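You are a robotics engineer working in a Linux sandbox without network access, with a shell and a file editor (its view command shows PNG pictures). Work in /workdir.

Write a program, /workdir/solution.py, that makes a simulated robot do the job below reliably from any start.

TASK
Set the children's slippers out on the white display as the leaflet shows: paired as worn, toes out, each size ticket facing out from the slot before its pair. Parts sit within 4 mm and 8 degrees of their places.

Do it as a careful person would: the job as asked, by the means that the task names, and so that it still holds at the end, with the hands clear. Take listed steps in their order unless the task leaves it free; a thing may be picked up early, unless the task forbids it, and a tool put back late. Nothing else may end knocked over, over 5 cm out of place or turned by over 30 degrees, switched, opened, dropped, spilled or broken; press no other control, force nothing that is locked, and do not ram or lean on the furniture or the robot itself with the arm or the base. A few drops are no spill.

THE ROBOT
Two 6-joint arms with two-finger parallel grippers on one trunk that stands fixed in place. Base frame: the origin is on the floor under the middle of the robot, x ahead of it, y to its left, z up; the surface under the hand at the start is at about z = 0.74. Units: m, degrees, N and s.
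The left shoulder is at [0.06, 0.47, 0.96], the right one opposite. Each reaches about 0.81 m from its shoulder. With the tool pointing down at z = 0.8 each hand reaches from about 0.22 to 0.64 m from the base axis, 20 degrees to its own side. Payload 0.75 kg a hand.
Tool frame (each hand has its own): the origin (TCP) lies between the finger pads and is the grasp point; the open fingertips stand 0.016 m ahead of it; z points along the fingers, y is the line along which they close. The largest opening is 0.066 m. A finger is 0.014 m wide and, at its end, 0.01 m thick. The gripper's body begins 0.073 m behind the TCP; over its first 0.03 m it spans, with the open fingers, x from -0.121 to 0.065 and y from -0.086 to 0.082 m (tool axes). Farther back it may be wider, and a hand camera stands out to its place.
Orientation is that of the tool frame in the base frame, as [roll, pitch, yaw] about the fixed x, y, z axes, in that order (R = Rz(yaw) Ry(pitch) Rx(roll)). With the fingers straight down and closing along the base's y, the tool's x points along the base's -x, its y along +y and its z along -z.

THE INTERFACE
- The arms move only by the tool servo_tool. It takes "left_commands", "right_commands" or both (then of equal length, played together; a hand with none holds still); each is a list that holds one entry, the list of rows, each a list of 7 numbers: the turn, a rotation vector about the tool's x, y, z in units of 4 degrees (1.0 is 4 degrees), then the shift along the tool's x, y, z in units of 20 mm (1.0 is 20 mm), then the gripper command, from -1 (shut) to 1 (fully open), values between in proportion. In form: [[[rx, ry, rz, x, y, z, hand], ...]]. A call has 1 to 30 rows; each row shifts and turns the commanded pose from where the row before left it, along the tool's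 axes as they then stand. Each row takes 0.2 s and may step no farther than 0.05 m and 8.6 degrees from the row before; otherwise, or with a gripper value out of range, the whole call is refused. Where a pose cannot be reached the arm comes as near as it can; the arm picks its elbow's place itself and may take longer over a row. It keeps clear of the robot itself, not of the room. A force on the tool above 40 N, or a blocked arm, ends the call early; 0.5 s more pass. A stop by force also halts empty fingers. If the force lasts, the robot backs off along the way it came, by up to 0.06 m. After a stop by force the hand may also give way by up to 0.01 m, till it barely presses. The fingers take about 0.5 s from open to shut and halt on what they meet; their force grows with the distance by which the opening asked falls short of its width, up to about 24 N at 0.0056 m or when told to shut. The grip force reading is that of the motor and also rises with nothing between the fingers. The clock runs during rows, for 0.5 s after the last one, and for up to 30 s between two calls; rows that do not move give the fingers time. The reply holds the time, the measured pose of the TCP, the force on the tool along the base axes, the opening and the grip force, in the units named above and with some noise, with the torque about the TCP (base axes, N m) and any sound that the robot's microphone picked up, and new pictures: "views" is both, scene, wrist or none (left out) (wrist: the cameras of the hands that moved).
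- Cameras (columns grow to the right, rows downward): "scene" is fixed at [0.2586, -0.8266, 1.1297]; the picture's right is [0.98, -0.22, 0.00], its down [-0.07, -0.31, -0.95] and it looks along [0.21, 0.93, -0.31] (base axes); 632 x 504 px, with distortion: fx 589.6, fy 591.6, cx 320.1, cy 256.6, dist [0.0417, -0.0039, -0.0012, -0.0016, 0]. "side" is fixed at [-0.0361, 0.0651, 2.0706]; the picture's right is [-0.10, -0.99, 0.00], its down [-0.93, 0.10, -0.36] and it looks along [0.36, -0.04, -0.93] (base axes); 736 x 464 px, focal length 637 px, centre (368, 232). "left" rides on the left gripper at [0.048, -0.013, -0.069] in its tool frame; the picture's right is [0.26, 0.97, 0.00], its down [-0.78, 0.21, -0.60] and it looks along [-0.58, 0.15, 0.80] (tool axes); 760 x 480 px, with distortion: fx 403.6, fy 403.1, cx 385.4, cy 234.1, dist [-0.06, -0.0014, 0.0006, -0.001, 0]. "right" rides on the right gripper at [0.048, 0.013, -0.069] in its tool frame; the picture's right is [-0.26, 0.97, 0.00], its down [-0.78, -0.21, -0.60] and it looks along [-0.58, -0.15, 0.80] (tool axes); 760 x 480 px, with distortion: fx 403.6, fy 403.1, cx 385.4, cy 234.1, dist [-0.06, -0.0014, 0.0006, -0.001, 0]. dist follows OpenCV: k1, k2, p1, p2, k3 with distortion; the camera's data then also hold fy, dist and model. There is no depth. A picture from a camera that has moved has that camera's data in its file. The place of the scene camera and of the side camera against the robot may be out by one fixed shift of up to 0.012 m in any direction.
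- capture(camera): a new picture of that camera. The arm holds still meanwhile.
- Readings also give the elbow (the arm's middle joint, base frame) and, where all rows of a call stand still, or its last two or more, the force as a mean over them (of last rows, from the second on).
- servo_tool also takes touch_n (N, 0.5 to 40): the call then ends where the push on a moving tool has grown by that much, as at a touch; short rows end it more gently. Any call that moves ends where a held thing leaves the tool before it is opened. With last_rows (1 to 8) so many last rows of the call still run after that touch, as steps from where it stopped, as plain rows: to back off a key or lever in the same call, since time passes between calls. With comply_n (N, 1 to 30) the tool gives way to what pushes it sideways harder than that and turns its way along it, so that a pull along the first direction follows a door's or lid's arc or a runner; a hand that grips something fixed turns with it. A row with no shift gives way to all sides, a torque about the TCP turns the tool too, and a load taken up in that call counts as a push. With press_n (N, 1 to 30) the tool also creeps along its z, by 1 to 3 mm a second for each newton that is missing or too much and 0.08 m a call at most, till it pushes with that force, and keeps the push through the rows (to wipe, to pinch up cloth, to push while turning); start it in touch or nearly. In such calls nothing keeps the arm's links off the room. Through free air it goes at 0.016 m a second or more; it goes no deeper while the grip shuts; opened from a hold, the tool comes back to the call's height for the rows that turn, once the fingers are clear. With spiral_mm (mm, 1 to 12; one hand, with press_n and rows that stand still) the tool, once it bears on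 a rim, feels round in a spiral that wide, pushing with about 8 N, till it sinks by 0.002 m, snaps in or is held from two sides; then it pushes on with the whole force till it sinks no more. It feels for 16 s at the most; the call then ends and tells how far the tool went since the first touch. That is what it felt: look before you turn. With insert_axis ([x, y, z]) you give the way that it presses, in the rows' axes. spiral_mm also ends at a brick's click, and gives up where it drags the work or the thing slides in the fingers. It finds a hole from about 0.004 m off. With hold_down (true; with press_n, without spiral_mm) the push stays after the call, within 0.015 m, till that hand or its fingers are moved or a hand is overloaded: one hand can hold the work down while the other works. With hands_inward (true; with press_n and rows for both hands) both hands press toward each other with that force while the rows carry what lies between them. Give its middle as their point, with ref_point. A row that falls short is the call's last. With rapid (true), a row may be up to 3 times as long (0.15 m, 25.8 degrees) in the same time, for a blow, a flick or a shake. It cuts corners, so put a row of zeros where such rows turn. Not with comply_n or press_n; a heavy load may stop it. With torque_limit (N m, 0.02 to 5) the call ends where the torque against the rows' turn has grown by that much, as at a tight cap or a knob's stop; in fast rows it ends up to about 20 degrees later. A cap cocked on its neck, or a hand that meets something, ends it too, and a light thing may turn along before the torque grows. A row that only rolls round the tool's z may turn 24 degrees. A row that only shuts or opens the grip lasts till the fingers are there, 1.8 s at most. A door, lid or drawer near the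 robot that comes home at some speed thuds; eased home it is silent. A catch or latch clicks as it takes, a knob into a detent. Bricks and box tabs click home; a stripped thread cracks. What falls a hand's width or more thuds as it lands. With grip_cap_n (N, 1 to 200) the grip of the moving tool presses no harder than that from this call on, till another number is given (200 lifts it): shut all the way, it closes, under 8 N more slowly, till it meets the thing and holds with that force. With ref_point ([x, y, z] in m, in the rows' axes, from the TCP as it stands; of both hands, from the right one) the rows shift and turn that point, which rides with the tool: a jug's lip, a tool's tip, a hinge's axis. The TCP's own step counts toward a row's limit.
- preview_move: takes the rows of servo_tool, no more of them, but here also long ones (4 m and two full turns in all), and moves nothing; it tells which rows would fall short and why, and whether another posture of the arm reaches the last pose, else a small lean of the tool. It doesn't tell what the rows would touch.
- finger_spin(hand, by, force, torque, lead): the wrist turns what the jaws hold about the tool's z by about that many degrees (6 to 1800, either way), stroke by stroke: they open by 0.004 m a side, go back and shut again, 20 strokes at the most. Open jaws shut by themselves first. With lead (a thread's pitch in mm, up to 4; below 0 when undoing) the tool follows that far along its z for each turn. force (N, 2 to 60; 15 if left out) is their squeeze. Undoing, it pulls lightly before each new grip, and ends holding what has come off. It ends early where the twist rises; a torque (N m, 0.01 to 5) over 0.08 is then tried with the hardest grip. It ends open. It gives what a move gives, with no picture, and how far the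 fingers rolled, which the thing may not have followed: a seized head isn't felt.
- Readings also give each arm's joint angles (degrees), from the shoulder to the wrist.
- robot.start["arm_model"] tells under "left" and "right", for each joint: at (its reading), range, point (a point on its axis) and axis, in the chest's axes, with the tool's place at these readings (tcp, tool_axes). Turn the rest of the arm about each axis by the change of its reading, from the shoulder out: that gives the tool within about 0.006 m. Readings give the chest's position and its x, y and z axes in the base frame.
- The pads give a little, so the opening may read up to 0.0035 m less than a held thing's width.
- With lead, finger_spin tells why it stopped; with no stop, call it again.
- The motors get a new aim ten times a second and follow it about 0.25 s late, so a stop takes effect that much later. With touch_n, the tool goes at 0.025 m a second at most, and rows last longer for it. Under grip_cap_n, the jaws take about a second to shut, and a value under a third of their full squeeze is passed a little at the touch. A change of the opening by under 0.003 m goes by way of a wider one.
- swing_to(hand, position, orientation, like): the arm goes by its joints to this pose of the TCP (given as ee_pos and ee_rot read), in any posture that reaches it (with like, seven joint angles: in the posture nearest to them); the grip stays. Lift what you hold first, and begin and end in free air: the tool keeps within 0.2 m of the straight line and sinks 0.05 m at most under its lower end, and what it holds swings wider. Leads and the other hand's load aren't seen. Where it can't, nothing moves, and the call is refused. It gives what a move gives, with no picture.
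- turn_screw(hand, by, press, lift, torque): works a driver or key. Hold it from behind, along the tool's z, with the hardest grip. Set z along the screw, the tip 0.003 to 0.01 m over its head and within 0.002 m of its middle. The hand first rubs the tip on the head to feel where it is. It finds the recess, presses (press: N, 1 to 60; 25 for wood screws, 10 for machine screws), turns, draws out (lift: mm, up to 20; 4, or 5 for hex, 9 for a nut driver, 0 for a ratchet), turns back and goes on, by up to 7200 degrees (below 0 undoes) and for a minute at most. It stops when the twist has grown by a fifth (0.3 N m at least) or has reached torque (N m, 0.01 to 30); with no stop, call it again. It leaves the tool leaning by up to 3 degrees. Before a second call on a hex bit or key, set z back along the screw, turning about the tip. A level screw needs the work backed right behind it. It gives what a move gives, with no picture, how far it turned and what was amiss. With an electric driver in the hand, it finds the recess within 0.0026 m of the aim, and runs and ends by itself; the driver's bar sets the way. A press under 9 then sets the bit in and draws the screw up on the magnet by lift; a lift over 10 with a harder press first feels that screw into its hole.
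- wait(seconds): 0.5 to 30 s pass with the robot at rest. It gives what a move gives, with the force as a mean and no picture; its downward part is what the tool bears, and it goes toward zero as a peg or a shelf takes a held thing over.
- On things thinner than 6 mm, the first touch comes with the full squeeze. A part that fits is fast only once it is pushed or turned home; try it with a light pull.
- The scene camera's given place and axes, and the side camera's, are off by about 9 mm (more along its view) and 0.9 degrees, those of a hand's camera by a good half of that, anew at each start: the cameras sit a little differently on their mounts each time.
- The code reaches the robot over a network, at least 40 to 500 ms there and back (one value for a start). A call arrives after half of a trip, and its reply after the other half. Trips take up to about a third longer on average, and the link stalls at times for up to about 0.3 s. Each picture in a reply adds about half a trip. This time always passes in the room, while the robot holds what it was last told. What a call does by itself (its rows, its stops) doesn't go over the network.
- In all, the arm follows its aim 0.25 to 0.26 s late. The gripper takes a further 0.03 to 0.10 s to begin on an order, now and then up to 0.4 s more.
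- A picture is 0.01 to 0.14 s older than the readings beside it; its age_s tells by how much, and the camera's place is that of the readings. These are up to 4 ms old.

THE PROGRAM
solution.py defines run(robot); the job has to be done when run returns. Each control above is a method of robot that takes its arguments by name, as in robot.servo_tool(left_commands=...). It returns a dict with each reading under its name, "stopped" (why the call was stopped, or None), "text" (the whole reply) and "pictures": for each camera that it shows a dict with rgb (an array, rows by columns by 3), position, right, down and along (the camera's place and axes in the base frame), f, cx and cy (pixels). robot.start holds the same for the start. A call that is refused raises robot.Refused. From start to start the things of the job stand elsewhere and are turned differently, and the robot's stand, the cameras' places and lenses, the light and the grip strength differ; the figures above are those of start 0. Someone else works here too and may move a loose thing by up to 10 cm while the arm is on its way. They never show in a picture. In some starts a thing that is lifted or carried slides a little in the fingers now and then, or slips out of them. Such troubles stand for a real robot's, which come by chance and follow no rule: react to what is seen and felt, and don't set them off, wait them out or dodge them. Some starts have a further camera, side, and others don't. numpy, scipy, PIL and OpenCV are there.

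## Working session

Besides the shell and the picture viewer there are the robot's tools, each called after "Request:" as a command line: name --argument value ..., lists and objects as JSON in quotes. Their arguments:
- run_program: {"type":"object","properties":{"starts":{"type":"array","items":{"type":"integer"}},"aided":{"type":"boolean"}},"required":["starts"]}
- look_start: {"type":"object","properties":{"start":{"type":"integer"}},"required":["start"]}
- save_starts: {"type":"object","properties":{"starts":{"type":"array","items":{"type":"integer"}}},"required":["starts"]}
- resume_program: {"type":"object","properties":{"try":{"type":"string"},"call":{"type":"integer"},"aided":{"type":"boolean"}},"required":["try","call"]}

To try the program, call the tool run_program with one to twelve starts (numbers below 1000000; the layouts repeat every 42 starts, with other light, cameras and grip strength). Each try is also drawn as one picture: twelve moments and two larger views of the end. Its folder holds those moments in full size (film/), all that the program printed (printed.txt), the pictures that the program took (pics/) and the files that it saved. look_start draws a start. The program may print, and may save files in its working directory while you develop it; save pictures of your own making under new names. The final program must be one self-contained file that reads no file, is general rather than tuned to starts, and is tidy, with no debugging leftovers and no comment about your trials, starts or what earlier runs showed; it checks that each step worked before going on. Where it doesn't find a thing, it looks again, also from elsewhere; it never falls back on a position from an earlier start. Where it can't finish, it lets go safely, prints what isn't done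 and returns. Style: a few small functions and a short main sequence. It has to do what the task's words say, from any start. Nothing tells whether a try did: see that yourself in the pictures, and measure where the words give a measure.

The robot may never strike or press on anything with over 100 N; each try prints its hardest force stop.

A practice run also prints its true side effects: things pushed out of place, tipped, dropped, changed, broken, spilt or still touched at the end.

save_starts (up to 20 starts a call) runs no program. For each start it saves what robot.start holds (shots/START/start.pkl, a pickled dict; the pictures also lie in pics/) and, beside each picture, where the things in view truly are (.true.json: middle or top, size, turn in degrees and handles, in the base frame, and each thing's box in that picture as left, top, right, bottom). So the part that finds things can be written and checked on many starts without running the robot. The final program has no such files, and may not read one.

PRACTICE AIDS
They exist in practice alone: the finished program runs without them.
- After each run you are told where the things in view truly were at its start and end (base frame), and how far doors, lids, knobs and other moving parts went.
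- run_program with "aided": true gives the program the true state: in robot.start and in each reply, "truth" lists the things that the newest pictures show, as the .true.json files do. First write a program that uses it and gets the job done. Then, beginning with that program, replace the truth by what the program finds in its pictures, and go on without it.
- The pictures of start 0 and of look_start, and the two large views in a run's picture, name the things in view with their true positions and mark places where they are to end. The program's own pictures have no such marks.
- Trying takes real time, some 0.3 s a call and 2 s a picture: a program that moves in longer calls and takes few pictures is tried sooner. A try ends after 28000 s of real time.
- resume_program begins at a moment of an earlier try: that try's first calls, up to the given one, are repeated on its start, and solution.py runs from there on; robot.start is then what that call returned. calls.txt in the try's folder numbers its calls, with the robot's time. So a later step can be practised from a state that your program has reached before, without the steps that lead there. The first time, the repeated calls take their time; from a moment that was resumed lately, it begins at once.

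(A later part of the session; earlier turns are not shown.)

View /workdir/v/g32.png

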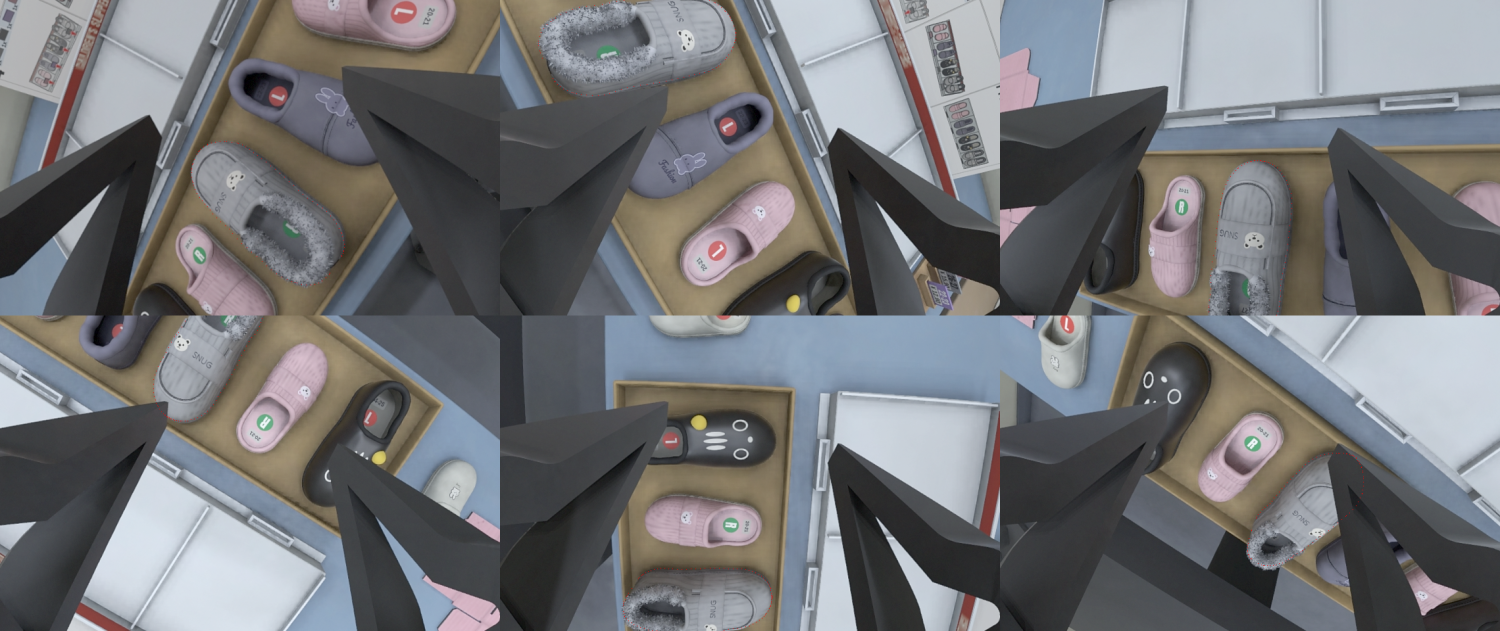

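```bash
cd /workdir && ls && wc -l src/*.py
```

```text
T007.npy
cal_007.pkl
dev0.py
dev1.py
disp.npy
disp17.pkl
err0.pkl
hull.pkl
leaf.npy
leaf.pkl
lib0.py
lib1.py
mvs.pkl
pics
runs
sc17.pkl
sfm_007.pkl
shape.pkl
shape2.pkl
shots
solution.py
src
start0
tmp.txt
tools
tour_things.pkl
true_007.pkl
v
   78 src/a_geometry.py
  155 src/b_arm.py
  202 src/c_vision.py
  122 src/d_things.py
   88 src/e_ways.py
   74 src/f_survey.py
  161 src/g_scene.py
   63 src/h_plan.py
   48 src/i_slippers.py
  991 total
```

```bash
cd /workdir && cat src/a_geometry.py src/b_arm.py
```

```text
"""Sets the children's slippers and their size tickets out on the display.

Lengths are in metres and angles in radians, save in the tables marked mm.
"""
import itertools
from collections import namedtuple

import cv2
import numpy as np
from numpy.linalg import inv, norm
from scipy.interpolate import PchipInterpolator
from scipy.sparse.csgraph import dijkstra
from scipy.spatial.transform import Rotation

MM, DEG = 1e-3, np.pi / 180
UP = np.array([0.0, 0.0, 1.0])
TABLE_Z = 0.74


class Trouble(Exception):
    """A step did not work out."""


# ---------------------------------------------------------------- geometry

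def pose(place=(0, 0, 0), axes=np.eye(3)):
    matrix = np.eye(4)
    matrix[:3, :3], matrix[:3, 3] = axes, place
    return matrix


def turn(axis, angle):
    """Rotation about the x (0), y (1) or z (2) axis."""
    i, j = (axis + 1) % 3, (axis + 2) % 3
    matrix = np.eye(3)
    matrix[i, i] = matrix[j, j] = np.cos(angle)
    matrix[j, i], matrix[i, j] = np.sin(angle), -np.sin(angle)
    return matrix


def apply(frame, points):
    return np.asarray(points) @ frame[:3, :3].T + frame[:3, 3]


def unit(vectors):
    return vectors / (norm(vectors, axis=-1, keepdims=True) + 1e-12)


def heading(frame):
    return np.arctan2(frame[1, 0], frame[0, 0])


def offset(start, end):
    """Shift and rotation vector, in base axes, that lead from one pose to another."""
    rotation = Rotation.from_matrix(end[:3, :3] @ start[:3, :3].T)
    return np.r_[end[:3, 3] - start[:3, 3], rotation.as_rotvec()]


def moved(frame, step):
    """The pose after a shift in base axes, and a rotation vector if one follows."""
    rotation = Rotation.from_rotvec(step[3:]).as_matrix() if len(step) > 3 else np.eye(3)
    return pose(frame[:3, 3] + step[:3], rotation @ frame[:3, :3])


def between(start, end, step=0.02, angle=6 * DEG):
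    """Poses along the straight way, the start left out."""
    way = offset(start, end)
    count = int(max(norm(way[:3]) / step, norm(way[3:]) / angle)) + 1
    return [moved(start, way * (i + 1) / count) for i in range(count)]


def grid(*axes):
    return np.stack(np.meshgrid(*axes, indexing="ij"), -1).reshape(-1, len(axes))


def rim(low, high, z):
    """The line round a level rectangle, counterclockwise."""
    return [(*low, z), (high[0], low[1], z), (*high, z), (low[0], high[1], z), (*low, z)]


# ---------------------------------------------------------------- the arms

SIDES = {"left": 1, "right": -1}
UPPER_ARM, FOREARM, HAND = np.array([0.06, 0.0, 0.3]), 0.3, 0.2
JOINT_LOW = np.array([-120, -60, 24, -115, 12, -170]) * DEG
JOINT_HIGH = np.array([120, 68.5, 150, 115, 122, 170]) * DEG
JOINT_STEP = np.array([3.5, 3.5, 4.5, 6, 6, 7]) * DEG
FULL_OPENING, FINGERTIP = 0.066, 0.018
POINTING_DOWN = np.diag([-1.0, 1.0, -1.0])
# How far the soft joints lie off their command, by weight and by friction, at half a metre's reach.
SAG = np.array([0, 1.0, 0.4, 0, 0, 0]) * DEG
FRICTION = np.array([0.05, 0.7, 0.38, 0.2, 0.25, 0.2]) * DEG
FINE_JOINTS = np.eye(6)[[0, 3, 4]]


def finger_points(opening):
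    """Points on each of the two fingers, in the tool frame."""
    back, across, out = grid(np.r_[0:36:4, 40:80:8] * MM, np.linspace(-1, 1, 5), [0, 1]).T
    x = 0.002 + 0.07 * back + across * (0.0045 + 0.26 * back)
    y = opening / 2 + 0.001 + out * (0.0035 + 0.38 * back * (1 - 0.55 * np.abs(across)))
    return [np.c_[x, side * y, FINGERTIP - back] for side in (1, -1)]


BODY = np.vstack([grid(np.linspace(-28, 28, 5), np.linspace(-82, 82, 13), [-74, -108]),
                  grid(np.linspace(32, 68, 4), np.linspace(-30, 30, 6), [-62, -88]),
                  grid(np.linspace(-121, -60, 5), np.linspace(-35, 35, 6), [-90, -140])]) * MM


def gripper_points(opening):
    return np.vstack(finger_points(opening) + [BODY])


def camera_frame(picture):
    left, _, right = np.linalg.svd(np.c_[picture["right"], picture["down"], picture["along"]])
    return pose(picture["position"], left @ right)


class Arm:
    """One arm. Poses are true ones: the calibrated error of its readings is taken out."""

    def __init__(self, robot, side):
        self.robot, self.side, self.reply = robot, side, robot.start
        self.shoulder = np.array([0.06, 0.47 * SIDES[side], 0.96])
        self.errors = np.zeros(12)  # of the six joint readings, then of the camera's mount
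        self.white = np.zeros(3, np.float32)  # the log colour of the deck in its camera
        self.lens_mount = inv(self.reading()) @ camera_frame(robot.start["pictures"][side])
        self.aim = self.forward(self.inverse(self.reading()) - 0.6 * SAG)  # the pose commanded
        self.goal, self.opening = self.reading(), FULL_OPENING  # the true pose that this is meant to give
        self.sense, self.lead = np.zeros(6), np.zeros(6)  # the way each joint last turned, and its learnt lag

    def forward(self, q):
        waist = turn(2, q[0])
        forearm = waist @ turn(1, q[1] + q[2])
        axes = forearm @ turn(2, q[3]) @ turn(1, q[4]) @ turn(2, q[5])
        wrist = self.shoulder + waist @ turn(1, q[1]) @ UPPER_ARM + FOREARM * forearm[:, 2]
        return pose(wrist + HAND * axes[:, 2], axes)

    def inverse(self, tool):
        """Joint angles for a pose; where it is out of reach, the elbow comes out straight."""
        wrist = tool[:3, 3] - HAND * tool[:3, 2] - self.shoulder
        upper, kink = norm(UPPER_ARM), np.arctan2(UPPER_ARM[0], UPPER_ARM[2])
        bend = np.arccos(np.clip((wrist @ wrist - upper ** 2 - FOREARM ** 2) / (2 * upper * FOREARM), -1, 1))
        waist = np.arctan2(wrist[1], wrist[0])
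        lift = (np.arctan2(norm(wrist[:2]), wrist[2])
                - np.arctan2(FOREARM * np.sin(bend), upper + FOREARM * np.cos(bend)))
        rest = (turn(2, waist) @ turn(1, lift + bend)).T @ tool[:3, :3]
        return np.array([waist, lift - kink, bend + kink, np.arctan2(rest[1, 2], rest[0, 2]),
                         np.arccos(np.clip(rest[2, 2], -1, 1)), np.arctan2(rest[2, 1], -rest[2, 0])])

    def reaches(self, tool):
        q = self.inverse(tool) - self.errors[:6]
        return bool(np.all(q > JOINT_LOW) and np.all(q < JOINT_HIGH))

    def sweep(self, start, end):
        """Poses along the way that turns all joints evenly, the start left out."""
        first, last = self.inverse(start), self.inverse(end)
        count = int(np.abs((last - first) / JOINT_STEP).max()) + 1
        return [self.forward(q) for q in np.linspace(first, last, count + 1)[1:]]

    def read(self, name):
        return self.reply[f"{self.side}_{name}"]

    def reading(self):
        return pose(self.read("ee_pos"), Rotation.from_euler("xyz", self.read("ee_rot"), degrees=True).as_matrix())

    def joints(self):
        signs = np.where([1, 0, 0, 1, 0, 1], -SIDES[self.side], 1)
        return np.delete(self.read("joint angles"), 2) * DEG * signs

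    def correction(self, q, errors):
        return self.forward(q + errors[:6]) @ inv(self.forward(q))

    @property
    def tool(self):
        return self.correction(self.joints(), self.errors) @ self.reading()

    def camera(self, q, given, errors):
        """The true pose of the hand camera, from the one that came with its picture."""
        return self.correction(q, errors) @ given @ moved(np.eye(4), errors[6:])

    def aim_for(self, tool):
        """The pose to command next, so that the tool comes to this one."""
        q, load = self.inverse(tool), np.ones(6)
        load[1] = norm((tool[:3, 3] - self.shoulder)[:2]) / 0.5
        self.sense, self.goal = np.clip(self.sense + (q - self.inverse(self.goal)) / (0.3 * DEG), -1, 1), tool
        return self.forward(q - self.errors[:6] + self.lead + load * (FRICTION * self.sense - SAG))

    def follow(self, tools, rest=0, **options):
        """Moves through these poses. Tells whether it got through without a stop."""
        rows, grip = [], self.opening / FULL_OPENING * 2 - 1
        for tool in tools:
            for aim in between(self.aim, self.aim_for(tool), 0.045, 8.3 * DEG):
                step = offset(np.eye(4), inv(self.aim) @ aim)
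                rows.append([*(step[3:] / (4 * DEG)).tolist(), *(step[:3] / 0.02).tolist(), grip])
                self.aim = aim
        rows += [[0.0] * 6 + [grip]] * rest
        for first in range(0, len(rows), 30):
            self.reply = self.robot.servo_tool(**{f"{self.side}_commands": [rows[first:first + 30]]}, **options)
            if self.reply["stopped"]:
                self.aim, self.goal, self.lead = self.reading(), self.tool, np.zeros(6)
                return False
        return True

    def go(self, tools, **options):
        if not self.follow(tools, **options):
            raise Trouble(f"the {self.side} arm was stopped: {self.reply['stopped']}")

    def slide(self, tool, step=0.012):
        self.go(between(self.goal, tool, step))

    def approach(self, tool, away, gaps):
        """Comes to a pose from one direction, and learns the joints' lag at these mm before it."""
        for gap in gaps:
            self.slide(moved(tool, gap * MM * away))
            self.lead += 0.7 * np.clip(self.inverse(self.goal) - self.inverse(self.tool), -2 * DEG, 2 * DEG)
        self.slide(tool)

    def trim(self, ways, within, point=(0, 0, 0)):
        """Brings a point of the tool onto its goal along some directions, by the joints that stick least."""
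        q, target = self.inverse(self.goal), apply(self.goal, point)
        slopes = np.array([ways @ (apply(self.forward(q + 1e-4 * joint), point) - target) / 1e-4 for joint in FINE_JOINTS])
        for _ in range(6):
            error = ways @ (target - apply(self.tool, point))
            if norm(error) < within:
                return True
            self.lead += 0.7 * np.clip(error, -0.003, 0.003) @ np.linalg.pinv(slopes) @ FINE_JOINTS
            self.go([self.goal])
        return False

    def grip(self, opening, **options):
        self.opening = float(np.clip(opening, 0, FULL_OPENING))
        self.follow([], rest=2, **options)
        return self.read("grip_width")
```

```bash
cd /workdir && cat src/c_vision.py src/d_things.py
```

```text
# ---------------------------------------------------------------- pictures

class View:
    """A hand camera's picture with the place it was taken from."""

    def __init__(self, picture, frame):
        self.rgb, self.frame = np.asarray(picture["rgb"], np.uint8), frame
        self.lens = np.array([[picture["f"], 0, picture["cx"]],
                              [0, picture.get("fy", picture["f"]), picture["cy"]], [0, 0, 1.0]])
        self.dist = np.array(picture.get("dist", np.zeros(5)), float)
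        self.shade = cv2.GaussianBlur(np.log(self.rgb.astype(np.float32) + 15), (0, 0), 0.8)
        self.free = np.zeros(self.rgb.shape[:2], np.uint8)
        self.free[3:-3, 3:-3] = 1

    @property
    def eye(self):
        return self.frame[:3, 3]

    def hide(self, points, margin=9):
        """Takes the outline round these points out of the picture."""
        pixels = self.project(points, limit=3.0)
        pixels = pixels[pixels[:, 0] > -9000].astype(np.int32)
        if len(pixels) > 2:
            hull = cv2.convexHull(pixels)
            cv2.fillConvexPoly(self.free, hull, 0)
            cv2.polylines(self.free, [hull], True, 0, 2 * margin)

    def project(self, points, limit=1.3):
        local = (points - self.eye) @ self.frame[:3, :3]
        x, y = np.moveaxis(local[..., :2] / np.maximum(local[..., 2:], 1e-6), -1, 0)
        k1, k2, p1, p2, _ = self.dist
        square = np.minimum(x * x + y * y, 1.7)
        scale = 1 + k1 * square + k2 * square ** 2
        plane = np.stack([x * scale + 2 * p1 * x * y + p2 * (square + 2 * x * x),
                          y * scale + p1 * (square + 2 * y * y) + 2 * p2 * x * y], -1)
        pixels = plane * np.diag(self.lens)[:2] + self.lens[:2, 2]
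        return np.where((np.hypot(x, y) < limit)[..., None], pixels, -9999).astype(np.float32)

    def sample(self, points):
        """Log colours at a table of points, and which of them are in sight."""
        pixels = self.project(points)
        return (cv2.remap(self.shade, pixels, None, cv2.INTER_LINEAR),
                cv2.remap(self.free, pixels, None, cv2.INTER_NEAREST) > 0)

    def slopes(self, pixels):
        return cv2.undistortPoints(np.reshape(pixels, (-1, 1, 2)).astype(float), self.lens, self.dist)[:, 0]

    def rays(self, pixels):
        slopes = self.slopes(pixels)
        return unit(np.c_[slopes, np.ones(len(slopes))] @ self.frame[:3, :3].T)

    def on_level(self, rays, z):
        return self.eye + rays * (z - self.eye[2]) / np.minimum(rays[:, 2:], -0.05)


def find_edges(view, points, normals, reach, darker=False):
    """How far along its normal an edge lies from each point, and how sure that is.

    With darker, only those edges count that turn darker along the normal.
    """
    pixel = norm(points - view.eye, axis=1) / view.lens[0, 0]
    span = np.maximum(reach, 2.5 * pixel)[:, None]
    steps = np.linspace(-1, 1, 31) * span
    shade, seen = view.sample(points[:, None] + steps[..., None] * normals[:, None])
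    change = np.gradient(shade, axis=1)
    slope = (np.maximum(-change[..., :2].sum(2), 0) if darker else norm(change, axis=2)) * pixel[:, None] / (span / 15)
    peaks = (slope[:, 1:-1] >= slope[:, :-2]) & (slope[:, 1:-1] > slope[:, 2:])
    rated = peaks * np.minimum(slope[:, 1:-1], 0.3) * np.exp(-np.linspace(-1.2, 1.2, 29) ** 2)
    rows, best = np.arange(len(points)), rated.argmax(1) + 1
    before, peak, after = (slope[rows, best + i] for i in (-1, 0, 1))
    fraction = np.clip((after - before) / (4 * peak - 2 * before - 2 * after + 1e-9), -0.5, 0.5)
    sure = np.clip(peak / 0.08 - 0.25, 0, 1) * peaks.any(1)
    return steps[rows, best] + fraction * span[:, 0] / 15, sure, seen.all(1), pixel


class Loft:
    """A smooth body, given as rings of points; its edges are its outline as seen."""
    bright = False

    def __init__(self, rings):
        self.points = rings
        around = np.roll(rings, -1, 1) - np.roll(rings, 1, 1)
        self.normals = unit(np.cross(around, np.gradient(rings, axis=0)))

    def edges(self, eye):
        facing = np.sum(unit(eye - self.points) * self.normals, -1)
        both, found = np.dstack([self.points, self.normals, facing]), []
        for one, other in ((both[1:], both[:-1]), (both, np.roll(both, 1, 1))):
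            crossing = one[..., 6] * other[..., 6] < 0
            one, other = one[crossing], other[crossing]
            found.append(one + (other - one) * one[:, 6:] / (one[:, 6:] - other[:, 6:]))
        found = np.vstack(found)
        return found[:, :3], unit(found[:, 3:6])


class Wire:
    """Straight edges, given as lines through corners in mm. A bright face lies to their left."""

    def __init__(self, lines, step, bright=True):
        self.bright, points, ways = bright, [], []
        for line in lines:
            for start, end in zip(np.array(line[:-1]) * MM, np.array(line[1:]) * MM):
                count = int(norm(end - start) / (step * MM)) + 2
                points.append(start + (np.arange(count)[:, None] + 0.5) / count * (end - start))
                ways.append(np.tile(unit(end - start), (count, 1)))
        self.points, self.ways = np.vstack(points), np.vstack(ways)

    def edges(self, eye):
        return self.points, unit(np.cross(self.ways, eye - self.points))


class Card:
    """A box standing on its frame's origin, with a label on the face toward -x; sizes in mm."""
    bright = False

    def __init__(self, size, label):
        half, parts = np.array(size) / 2, []
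        for along, one, other in ((0, 1, 2), (1, 2, 0), (2, 0, 1)):
            for a, b in grid((1, -1), (1, -1)):
                faces, way = np.eye(3)[[one, other]] * [[a], [b]], np.eye(3)[along] * half
                middle = faces.sum(0) * half + half * UP
                parts.append((Wire([[middle - way, middle + way]], 1.5), faces))
        parts.append((Wire([[(-half[0], y, z) for y, z, _ in rim(*label, 0)]], 1.5), [[-1, 0, 0], [0, 0, 0]]))
        self.points, self.ways = (np.vstack([getattr(wire, name) for wire, _ in parts]) for name in ("points", "ways"))
        self.faces = np.vstack([np.tile(faces, (len(wire.points), 1, 1)) for wire, faces in parts])

    def edges(self, eye):
        outline = (np.einsum("nki,ni->nk", self.faces, eye - self.points) > 0).sum(1) == 1
        return self.points[outline], unit(np.cross(self.ways, eye - self.points))[outline]


def edge_misses(shape, frame, views, reach, relief):
    """For each edge point in sight: place, normal, distance to the edge seen, sureness, pixel size."""
    found = [np.zeros((0, 9))]
    for view in views:
        points, normals = shape.edges(apply(inv(frame), view.eye))
        points, normals = apply(frame, points), normals @ frame[:3, :3].T
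        shown = view.sample(points[None])[1][0]
        if relief is not None:
            shown[shown] = relief.in_sight(points[shown], view.eye)
        if shown.any():
            miss, sure, seen, pixel = find_edges(view, points[shown], normals[shown], reach, shape.bright)
            found.append(np.c_[points[shown], normals[shown], miss, sure, pixel][seen])
    return np.vstack(found)


Fit = namedtuple("Fit", "frame support count")
STANDING = np.r_[0.02, 0.02, 0.0007, 0.2 * DEG, 0.2 * DEG, 20 * DEG]
LOOSE = np.r_[0.02, 0.02, 0.01, np.full(3, 15 * DEG)]


def fit(shape, start, views, reaches, relief=None, spread=STANDING):
    """Moves a shape onto its edges, sought within each of the reaches (mm) in turn.

    Spread tells how freely it shifts and turns; support is the share of its edges that are met.
    """
    frame = start
    for reach in reaches:
        found = edge_misses(shape, frame, views, reach * MM, relief)
        points, normals, (miss, sure, pixel) = found[:, :3], found[:, 3:6], found[:, 6:].T
        slopes = np.c_[normals, np.cross(points - frame[:3, 3], normals)] * spread
        step, gone = np.zeros(6), offset(start, frame) / spread
        for _ in range(4):
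            weighted = slopes.T * sure / ((0.3 * reach * MM + pixel) ** 2 + (miss - slopes @ step) ** 2) / 8
            step = np.linalg.solve(weighted @ slopes + np.eye(6), weighted @ miss - gone)
        frame = moved(frame, step * spread)
    met = sure * np.exp(-((miss - slopes @ step) / (0.7 * MM + pixel)) ** 2)
    return Fit(frame, met.sum() / (len(met) + 10), len(met))


MAP_CELL, MAP_X, MAP_Y = 0.004, np.arange(0.2, 0.9, 0.004), np.arange(-0.68, 0.68, 0.004)


def mosaic(views, z):
    """The table from above: what most of the steep views show at this height."""
    points = grid(MAP_X, MAP_Y, [z]).reshape(len(MAP_X), len(MAP_Y), 3)
    layers = []
    for view in views:
        shade, seen = view.sample(points)
        layers.append(np.where((seen & (unit(view.eye - points)[..., 2] > 0.6))[..., None], shade, np.inf))
    layers = np.sort(layers, axis=0)
    middle = np.take_along_axis(layers, np.isfinite(layers).sum(0, keepdims=True) // 2, 0)[0]
    return np.where(np.isfinite(middle), middle, np.median(middle[np.isfinite(middle[..., 0])], axis=0))


def search(picture, patches, yaws):
    """The place on the table where a mosaic best shows a pattern.

    Each patch is two corners in mm, and weights for the mean log colour between them.
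    """
    best, reach = (-np.inf, None), np.arange(-110, 111) * MAP_CELL / MM
    for yaw in yaws:
        spots = (grid(reach, reach) @ turn(2, yaw)[:2, :2]).reshape(len(reach), len(reach), 2)
        masks = [np.all((spots >= low) & (spots < high), axis=2) for low, high, _ in patches]
        kernel = sum(mask[..., None] * np.array(patch[2]) / mask.sum() for mask, patch in zip(masks, patches))
        score = sum(cv2.filter2D(picture[..., k], -1, kernel[..., k], borderType=cv2.BORDER_REPLICATE) for k in range(3))
        i, j = np.unravel_index(score.argmax(), score.shape)
        if score[i, j] > best[0]:
            best = score[i, j], pose([MAP_X[i], MAP_Y[j], TABLE_Z], turn(2, yaw))
    return best[1]


# ---------------------------------------------------------------- the things

# Shape of a right slipper in mm, toe along x: length, sole height, degrees that it is askew when
# set straight, roundness of the heel's back, squareness of the section at heel and vamp, then half
# widths and heights at the stations below.
Kind = namedtuple("Kind", "length sole skew back square widths heights")
WIDTH_STATIONS = [-1, -0.7, -0.35, 0, 0.35, 0.7, 1]
HEIGHT_STATIONS = [-1, -0.75, -0.4, -0.24, -0.12, 0.15, 0.5, 0.8, 1]
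KINDS = {
    "pink": Kind(139, 9.1, -3, 0.31, (2.7, 2.8), (26.5, 29.3, 26.3, 27.1, 29.9, 34, 31.1),
                 (17.9, 17.2, 21.6, 33, 43, 39.6, 34.7, 34.3, 29.1)),
    "purple": Kind(150, 6.3, -2.5, 0.08, (5.2, 2.7), (32.8, 32.5, 27.7, 29.1, 33, 38.4, 35.6),
                   (51.5, 50.2, 44.7, 47.1, 47, 43.1, 40.7, 40.4, 35.4)),
    "black": Kind(161, 8.2, -1.8, 0.11, (3.7, 2.4), (30.5, 33.6, 28.2, 30.4, 34.5, 39.7, 36.4),
                  (59.1, 55.6, 48.4, 49.8, 51.5, 46.8, 44.8, 44.5, 38.9)),
    "grey": Kind(172, 11.4, -0.8, 0.09, (4.8, 2.8), (36.9, 36, 30.2, 32.4, 36.1, 42, 38.2),
                 (61.9, 58.9, 56.6, 55.9, 56.2, 54.9, 46.7, 45.1, 41.7)),
}
FEET = {"right": 1, "left": -1}


def slipper_rings(kind, foot, stations=45, around=28):
    along = -np.cos(np.linspace(0.03, np.pi - 0.03, stations))[:, None]
    angle = (np.arange(around) + 0.5) * 2 * np.pi / around
    cos, sin = np.cos(angle), np.sin(angle)
    power = np.where(sin > 0, 2 / np.interp(along, [-0.3, 0], kind.square), 0.45)
    width = (1 - along ** 2) ** 0.42 * PchipInterpolator(WIDTH_STATIONS, kind.widths)(along)
    ends = (1 - along ** 2) ** np.where(along < 0, kind.back, 0.3)
    dome = ends * (PchipInterpolator(HEIGHT_STATIONS, kind.heights)(along) - kind.sole)
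    y = width * np.sign(cos) * np.abs(cos) ** power + FEET[foot] * 1.4 * np.maximum(along - 0.3, 0) ** 2
    z = kind.sole + np.where(sin > 0, dome, -kind.sole) * np.abs(sin) ** power
    return np.dstack([np.broadcast_to(along * kind.length / 2, y.shape), y, z]) * MM


SLIPPERS = {(kind, foot): Loft(slipper_rings(KINDS[kind], foot)) for kind in KINDS for foot in FEET}
SKINS = {(kind, foot): slipper_rings(KINDS[kind], foot, 120, 100).reshape(-1, 3) for kind, foot in SLIPPERS}
DISC = np.array([-0.036, 0.0, 0.013])  # green in a right slipper, red in a left one
# Log colours against the white of the deck.
SLIPPER_COLOURS = {"pink": (-0.06, -0.31, -0.27), "purple": (-0.78, -0.81, -0.7),
                   "black": (-1.31, -1.35, -1.39), "grey": (-0.42, -0.44, -0.44)}
TICKET_COLOURS = {"pink": (-0.52, -0.85, -0.79), "purple": (-0.84, -1.02, -0.66),
                  "black": (-1.63, -1.71, -1.71), "grey": (-0.92, -0.96, -0.94)}


def block(low, high):
    """Points on the top of a box given in mm."""
    return grid(*(np.linspace(a, b, int((b - a) / 2) + 2) for a, b in zip(low[:2], high[:2])), [high[2]]) * MM


def framed(middle, half, band, weights):
    """Patches that rate a rectangle against the band round it."""
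    (a, b), weights = half, np.array(weights, float)
    patches = [((-a, -b), (a, b), 4), ((-a - band, -b), (-a, b), -1), ((a, -b), (a + band, b), -1),
               ((-a, -b - band), (a, -b), -1), ((-a, b), (a, b + band), -1)]
    return [(np.add(low, middle), np.add(high, middle), share * weights) for low, high, share in patches]


# The display's frame: on the table under the middle of its front face, x to the back.
DECK_Z, SLOT_X, SLOT_TOP, SLOT_FLOOR = 0.029, -0.0068, 0.018, 0.004
BAYS = {"pink": 237, "purple": 79, "black": -79, "grey": -237}
DIVIDERS = (-316, -158, 0, 158, 316)
LEAFLET = np.array([[x, y, min(280, 1.73 * (x - 200))] for x, y in grid(range(200, 400, 2), range(-280, 280, 2))]) * MM
DISPLAY_TOP = np.vstack([block((0, -317.5), (185, 317.5, 29)), block((185, -317.5), (190, 317.5, 57.5)), LEAFLET]
                        + [block((2, y - 1.5), (185, y + 1.5, 38)) for y in DIVIDERS]
                        + [block((-12.6, y - 30), (0, y + 30, 18)) for y in BAYS.values()])
DISPLAY_PATTERN = framed((92, 0), (92, 317), 24, (1, 0, 0)) + framed((204, 0), (8, 312), 16, (1, -1, 0))
SLOT_LINES = {kind: [[(0, y + 30, 18.2), (-12.6, y + 30, 18.2), (-12.6, y - 30, 18.2), (0, y - 30, 18.2)],
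                     rim((-9.1, y - 25.9), (-4.6, y + 25.9), 17.9)[::-1]] for kind, y in BAYS.items()}
DECK_LINES = [rim((1.9, y - 1.4), (182, y + 1.4), 37.9) for y in DIVIDERS] + [
    [(0, 317.5, 29), (0, -317.5, 29)],
    [(185.4, y, z) for y, z in ((-309.4, 40.4), (309.4, 40.4), (309.4, 56.3), (-309.4, 56.3), (-309.4, 40.4))]]
DISPLAY_EDGES = Wire(DECK_LINES + sum(SLOT_LINES.values(), []), 6)

# The tray's frame: on the table under its middle, y along it.
TRAY_FLOOR, TRAY_INSIDE = 0.004, np.array([0.0935, 0.396])
TRAY_TOP = np.vstack([block((x - 2, -400), (x + 2, 400, 26)) for x in (-95.5, 95.5)]
                     + [block((-97.5, y - 2), (97.5, y + 2, 26)) for y in (-398, 398)]
                     + [block((-97.5, -400), (97.5, 400, 4))])
TRAY_PATTERN = framed((0, 0), (97, 400), 16, (1, 0, -1))
TRAY_EDGES = Wire([rim((-97.5, -400), (97.5, 400), 26), rim((-93.5, -396), (93.5, 396), 26)[::-1]], 8)

# Other things stand beyond the tray's ends.
NEIGHBOURS = np.vstack([block((-150, 420), (100, 600, 35)), block((-150, -700), (500, -500, 62))])

# A ticket's frame: in the middle of its lower edge, the print toward -x. The holder's is turned alike.
TICKET = Card((3, 50, 42), ((-21.3, 14.6), (21.3, 27.1)))
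TICKET_TOP = block((-1.5, -25), (1.5, 25, 42))
TICKET_GROUND = grid([-1.5], [-22, -20, -18, 18, 20, 22], [30, 33, 36, 39]) * MM
HOLDER_SLOTS = [pose([x * MM, 0, 0.006]) for x in (-54, -18, 18, 54)]
HOLDER_TOP = np.vstack([block((-72, -40), (72, 40, 6))] + [block((x - 6, -30), (x + 6, 30, 20)) for x in (-54, -18, 18, 54)])
HOLDER_PATTERN = framed((-10, 0), (72, 40), 16, (1, 0, -1))
HOLDER_EDGES = Wire([rim((-72, -40), (72, 40), 6)] + [rim((x - 6.3, -30), (x + 6.3, 30), 20) for x in (-54, -18, 18, 54)], 3)

# What may stand on the table before anything has been seen.
CLUTTER = np.array([[x, y, np.clip(TABLE_Z + 1.73 * (x - 0.685), 0.82, 1.03)]
                    for x, y in grid(np.arange(0.26, 1.0, 0.005), np.arange(-0.85, 0.85, 0.005))])


class Relief:
    """A map of how high the things on the table stand."""
    CORNER, CELL, SHAPE = np.array([0.0, -0.9]), 0.0025, (440, 720)

    def __init__(self, clouds):
        heights = np.full(self.SHAPE, TABLE_Z, np.float32)
        for points in clouds:
            np.maximum.at(heights, self.cells(points), points[:, 2].astype(np.float32))
        self.tight = cv2.morphologyEx(heights, cv2.MORPH_CLOSE, np.ones((3, 3)))
        self.wide = cv2.dilate(heights, np.ones((7, 7)))

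    def cells(self, points):
        return tuple(np.clip((points[:, :2] - self.CORNER) / self.CELL, 0, np.array(self.SHAPE) - 1).astype(int).T)

    def clearance(self, frame, points, wide=False):
        points = apply(frame, points)
        return (points[:, 2] - (self.wide if wide else self.tight)[self.cells(points)]).min()

    def in_sight(self, points, eye):
        along = points[:, None] + unit(eye - points)[:, None] * np.arange(0.005, 0.11, 0.005)[:, None]
        along = along.reshape(-1, 3)
        return (along[:, 2] > self.tight[self.cells(along)] - 0.001).reshape(len(points), 21).all(1)
```

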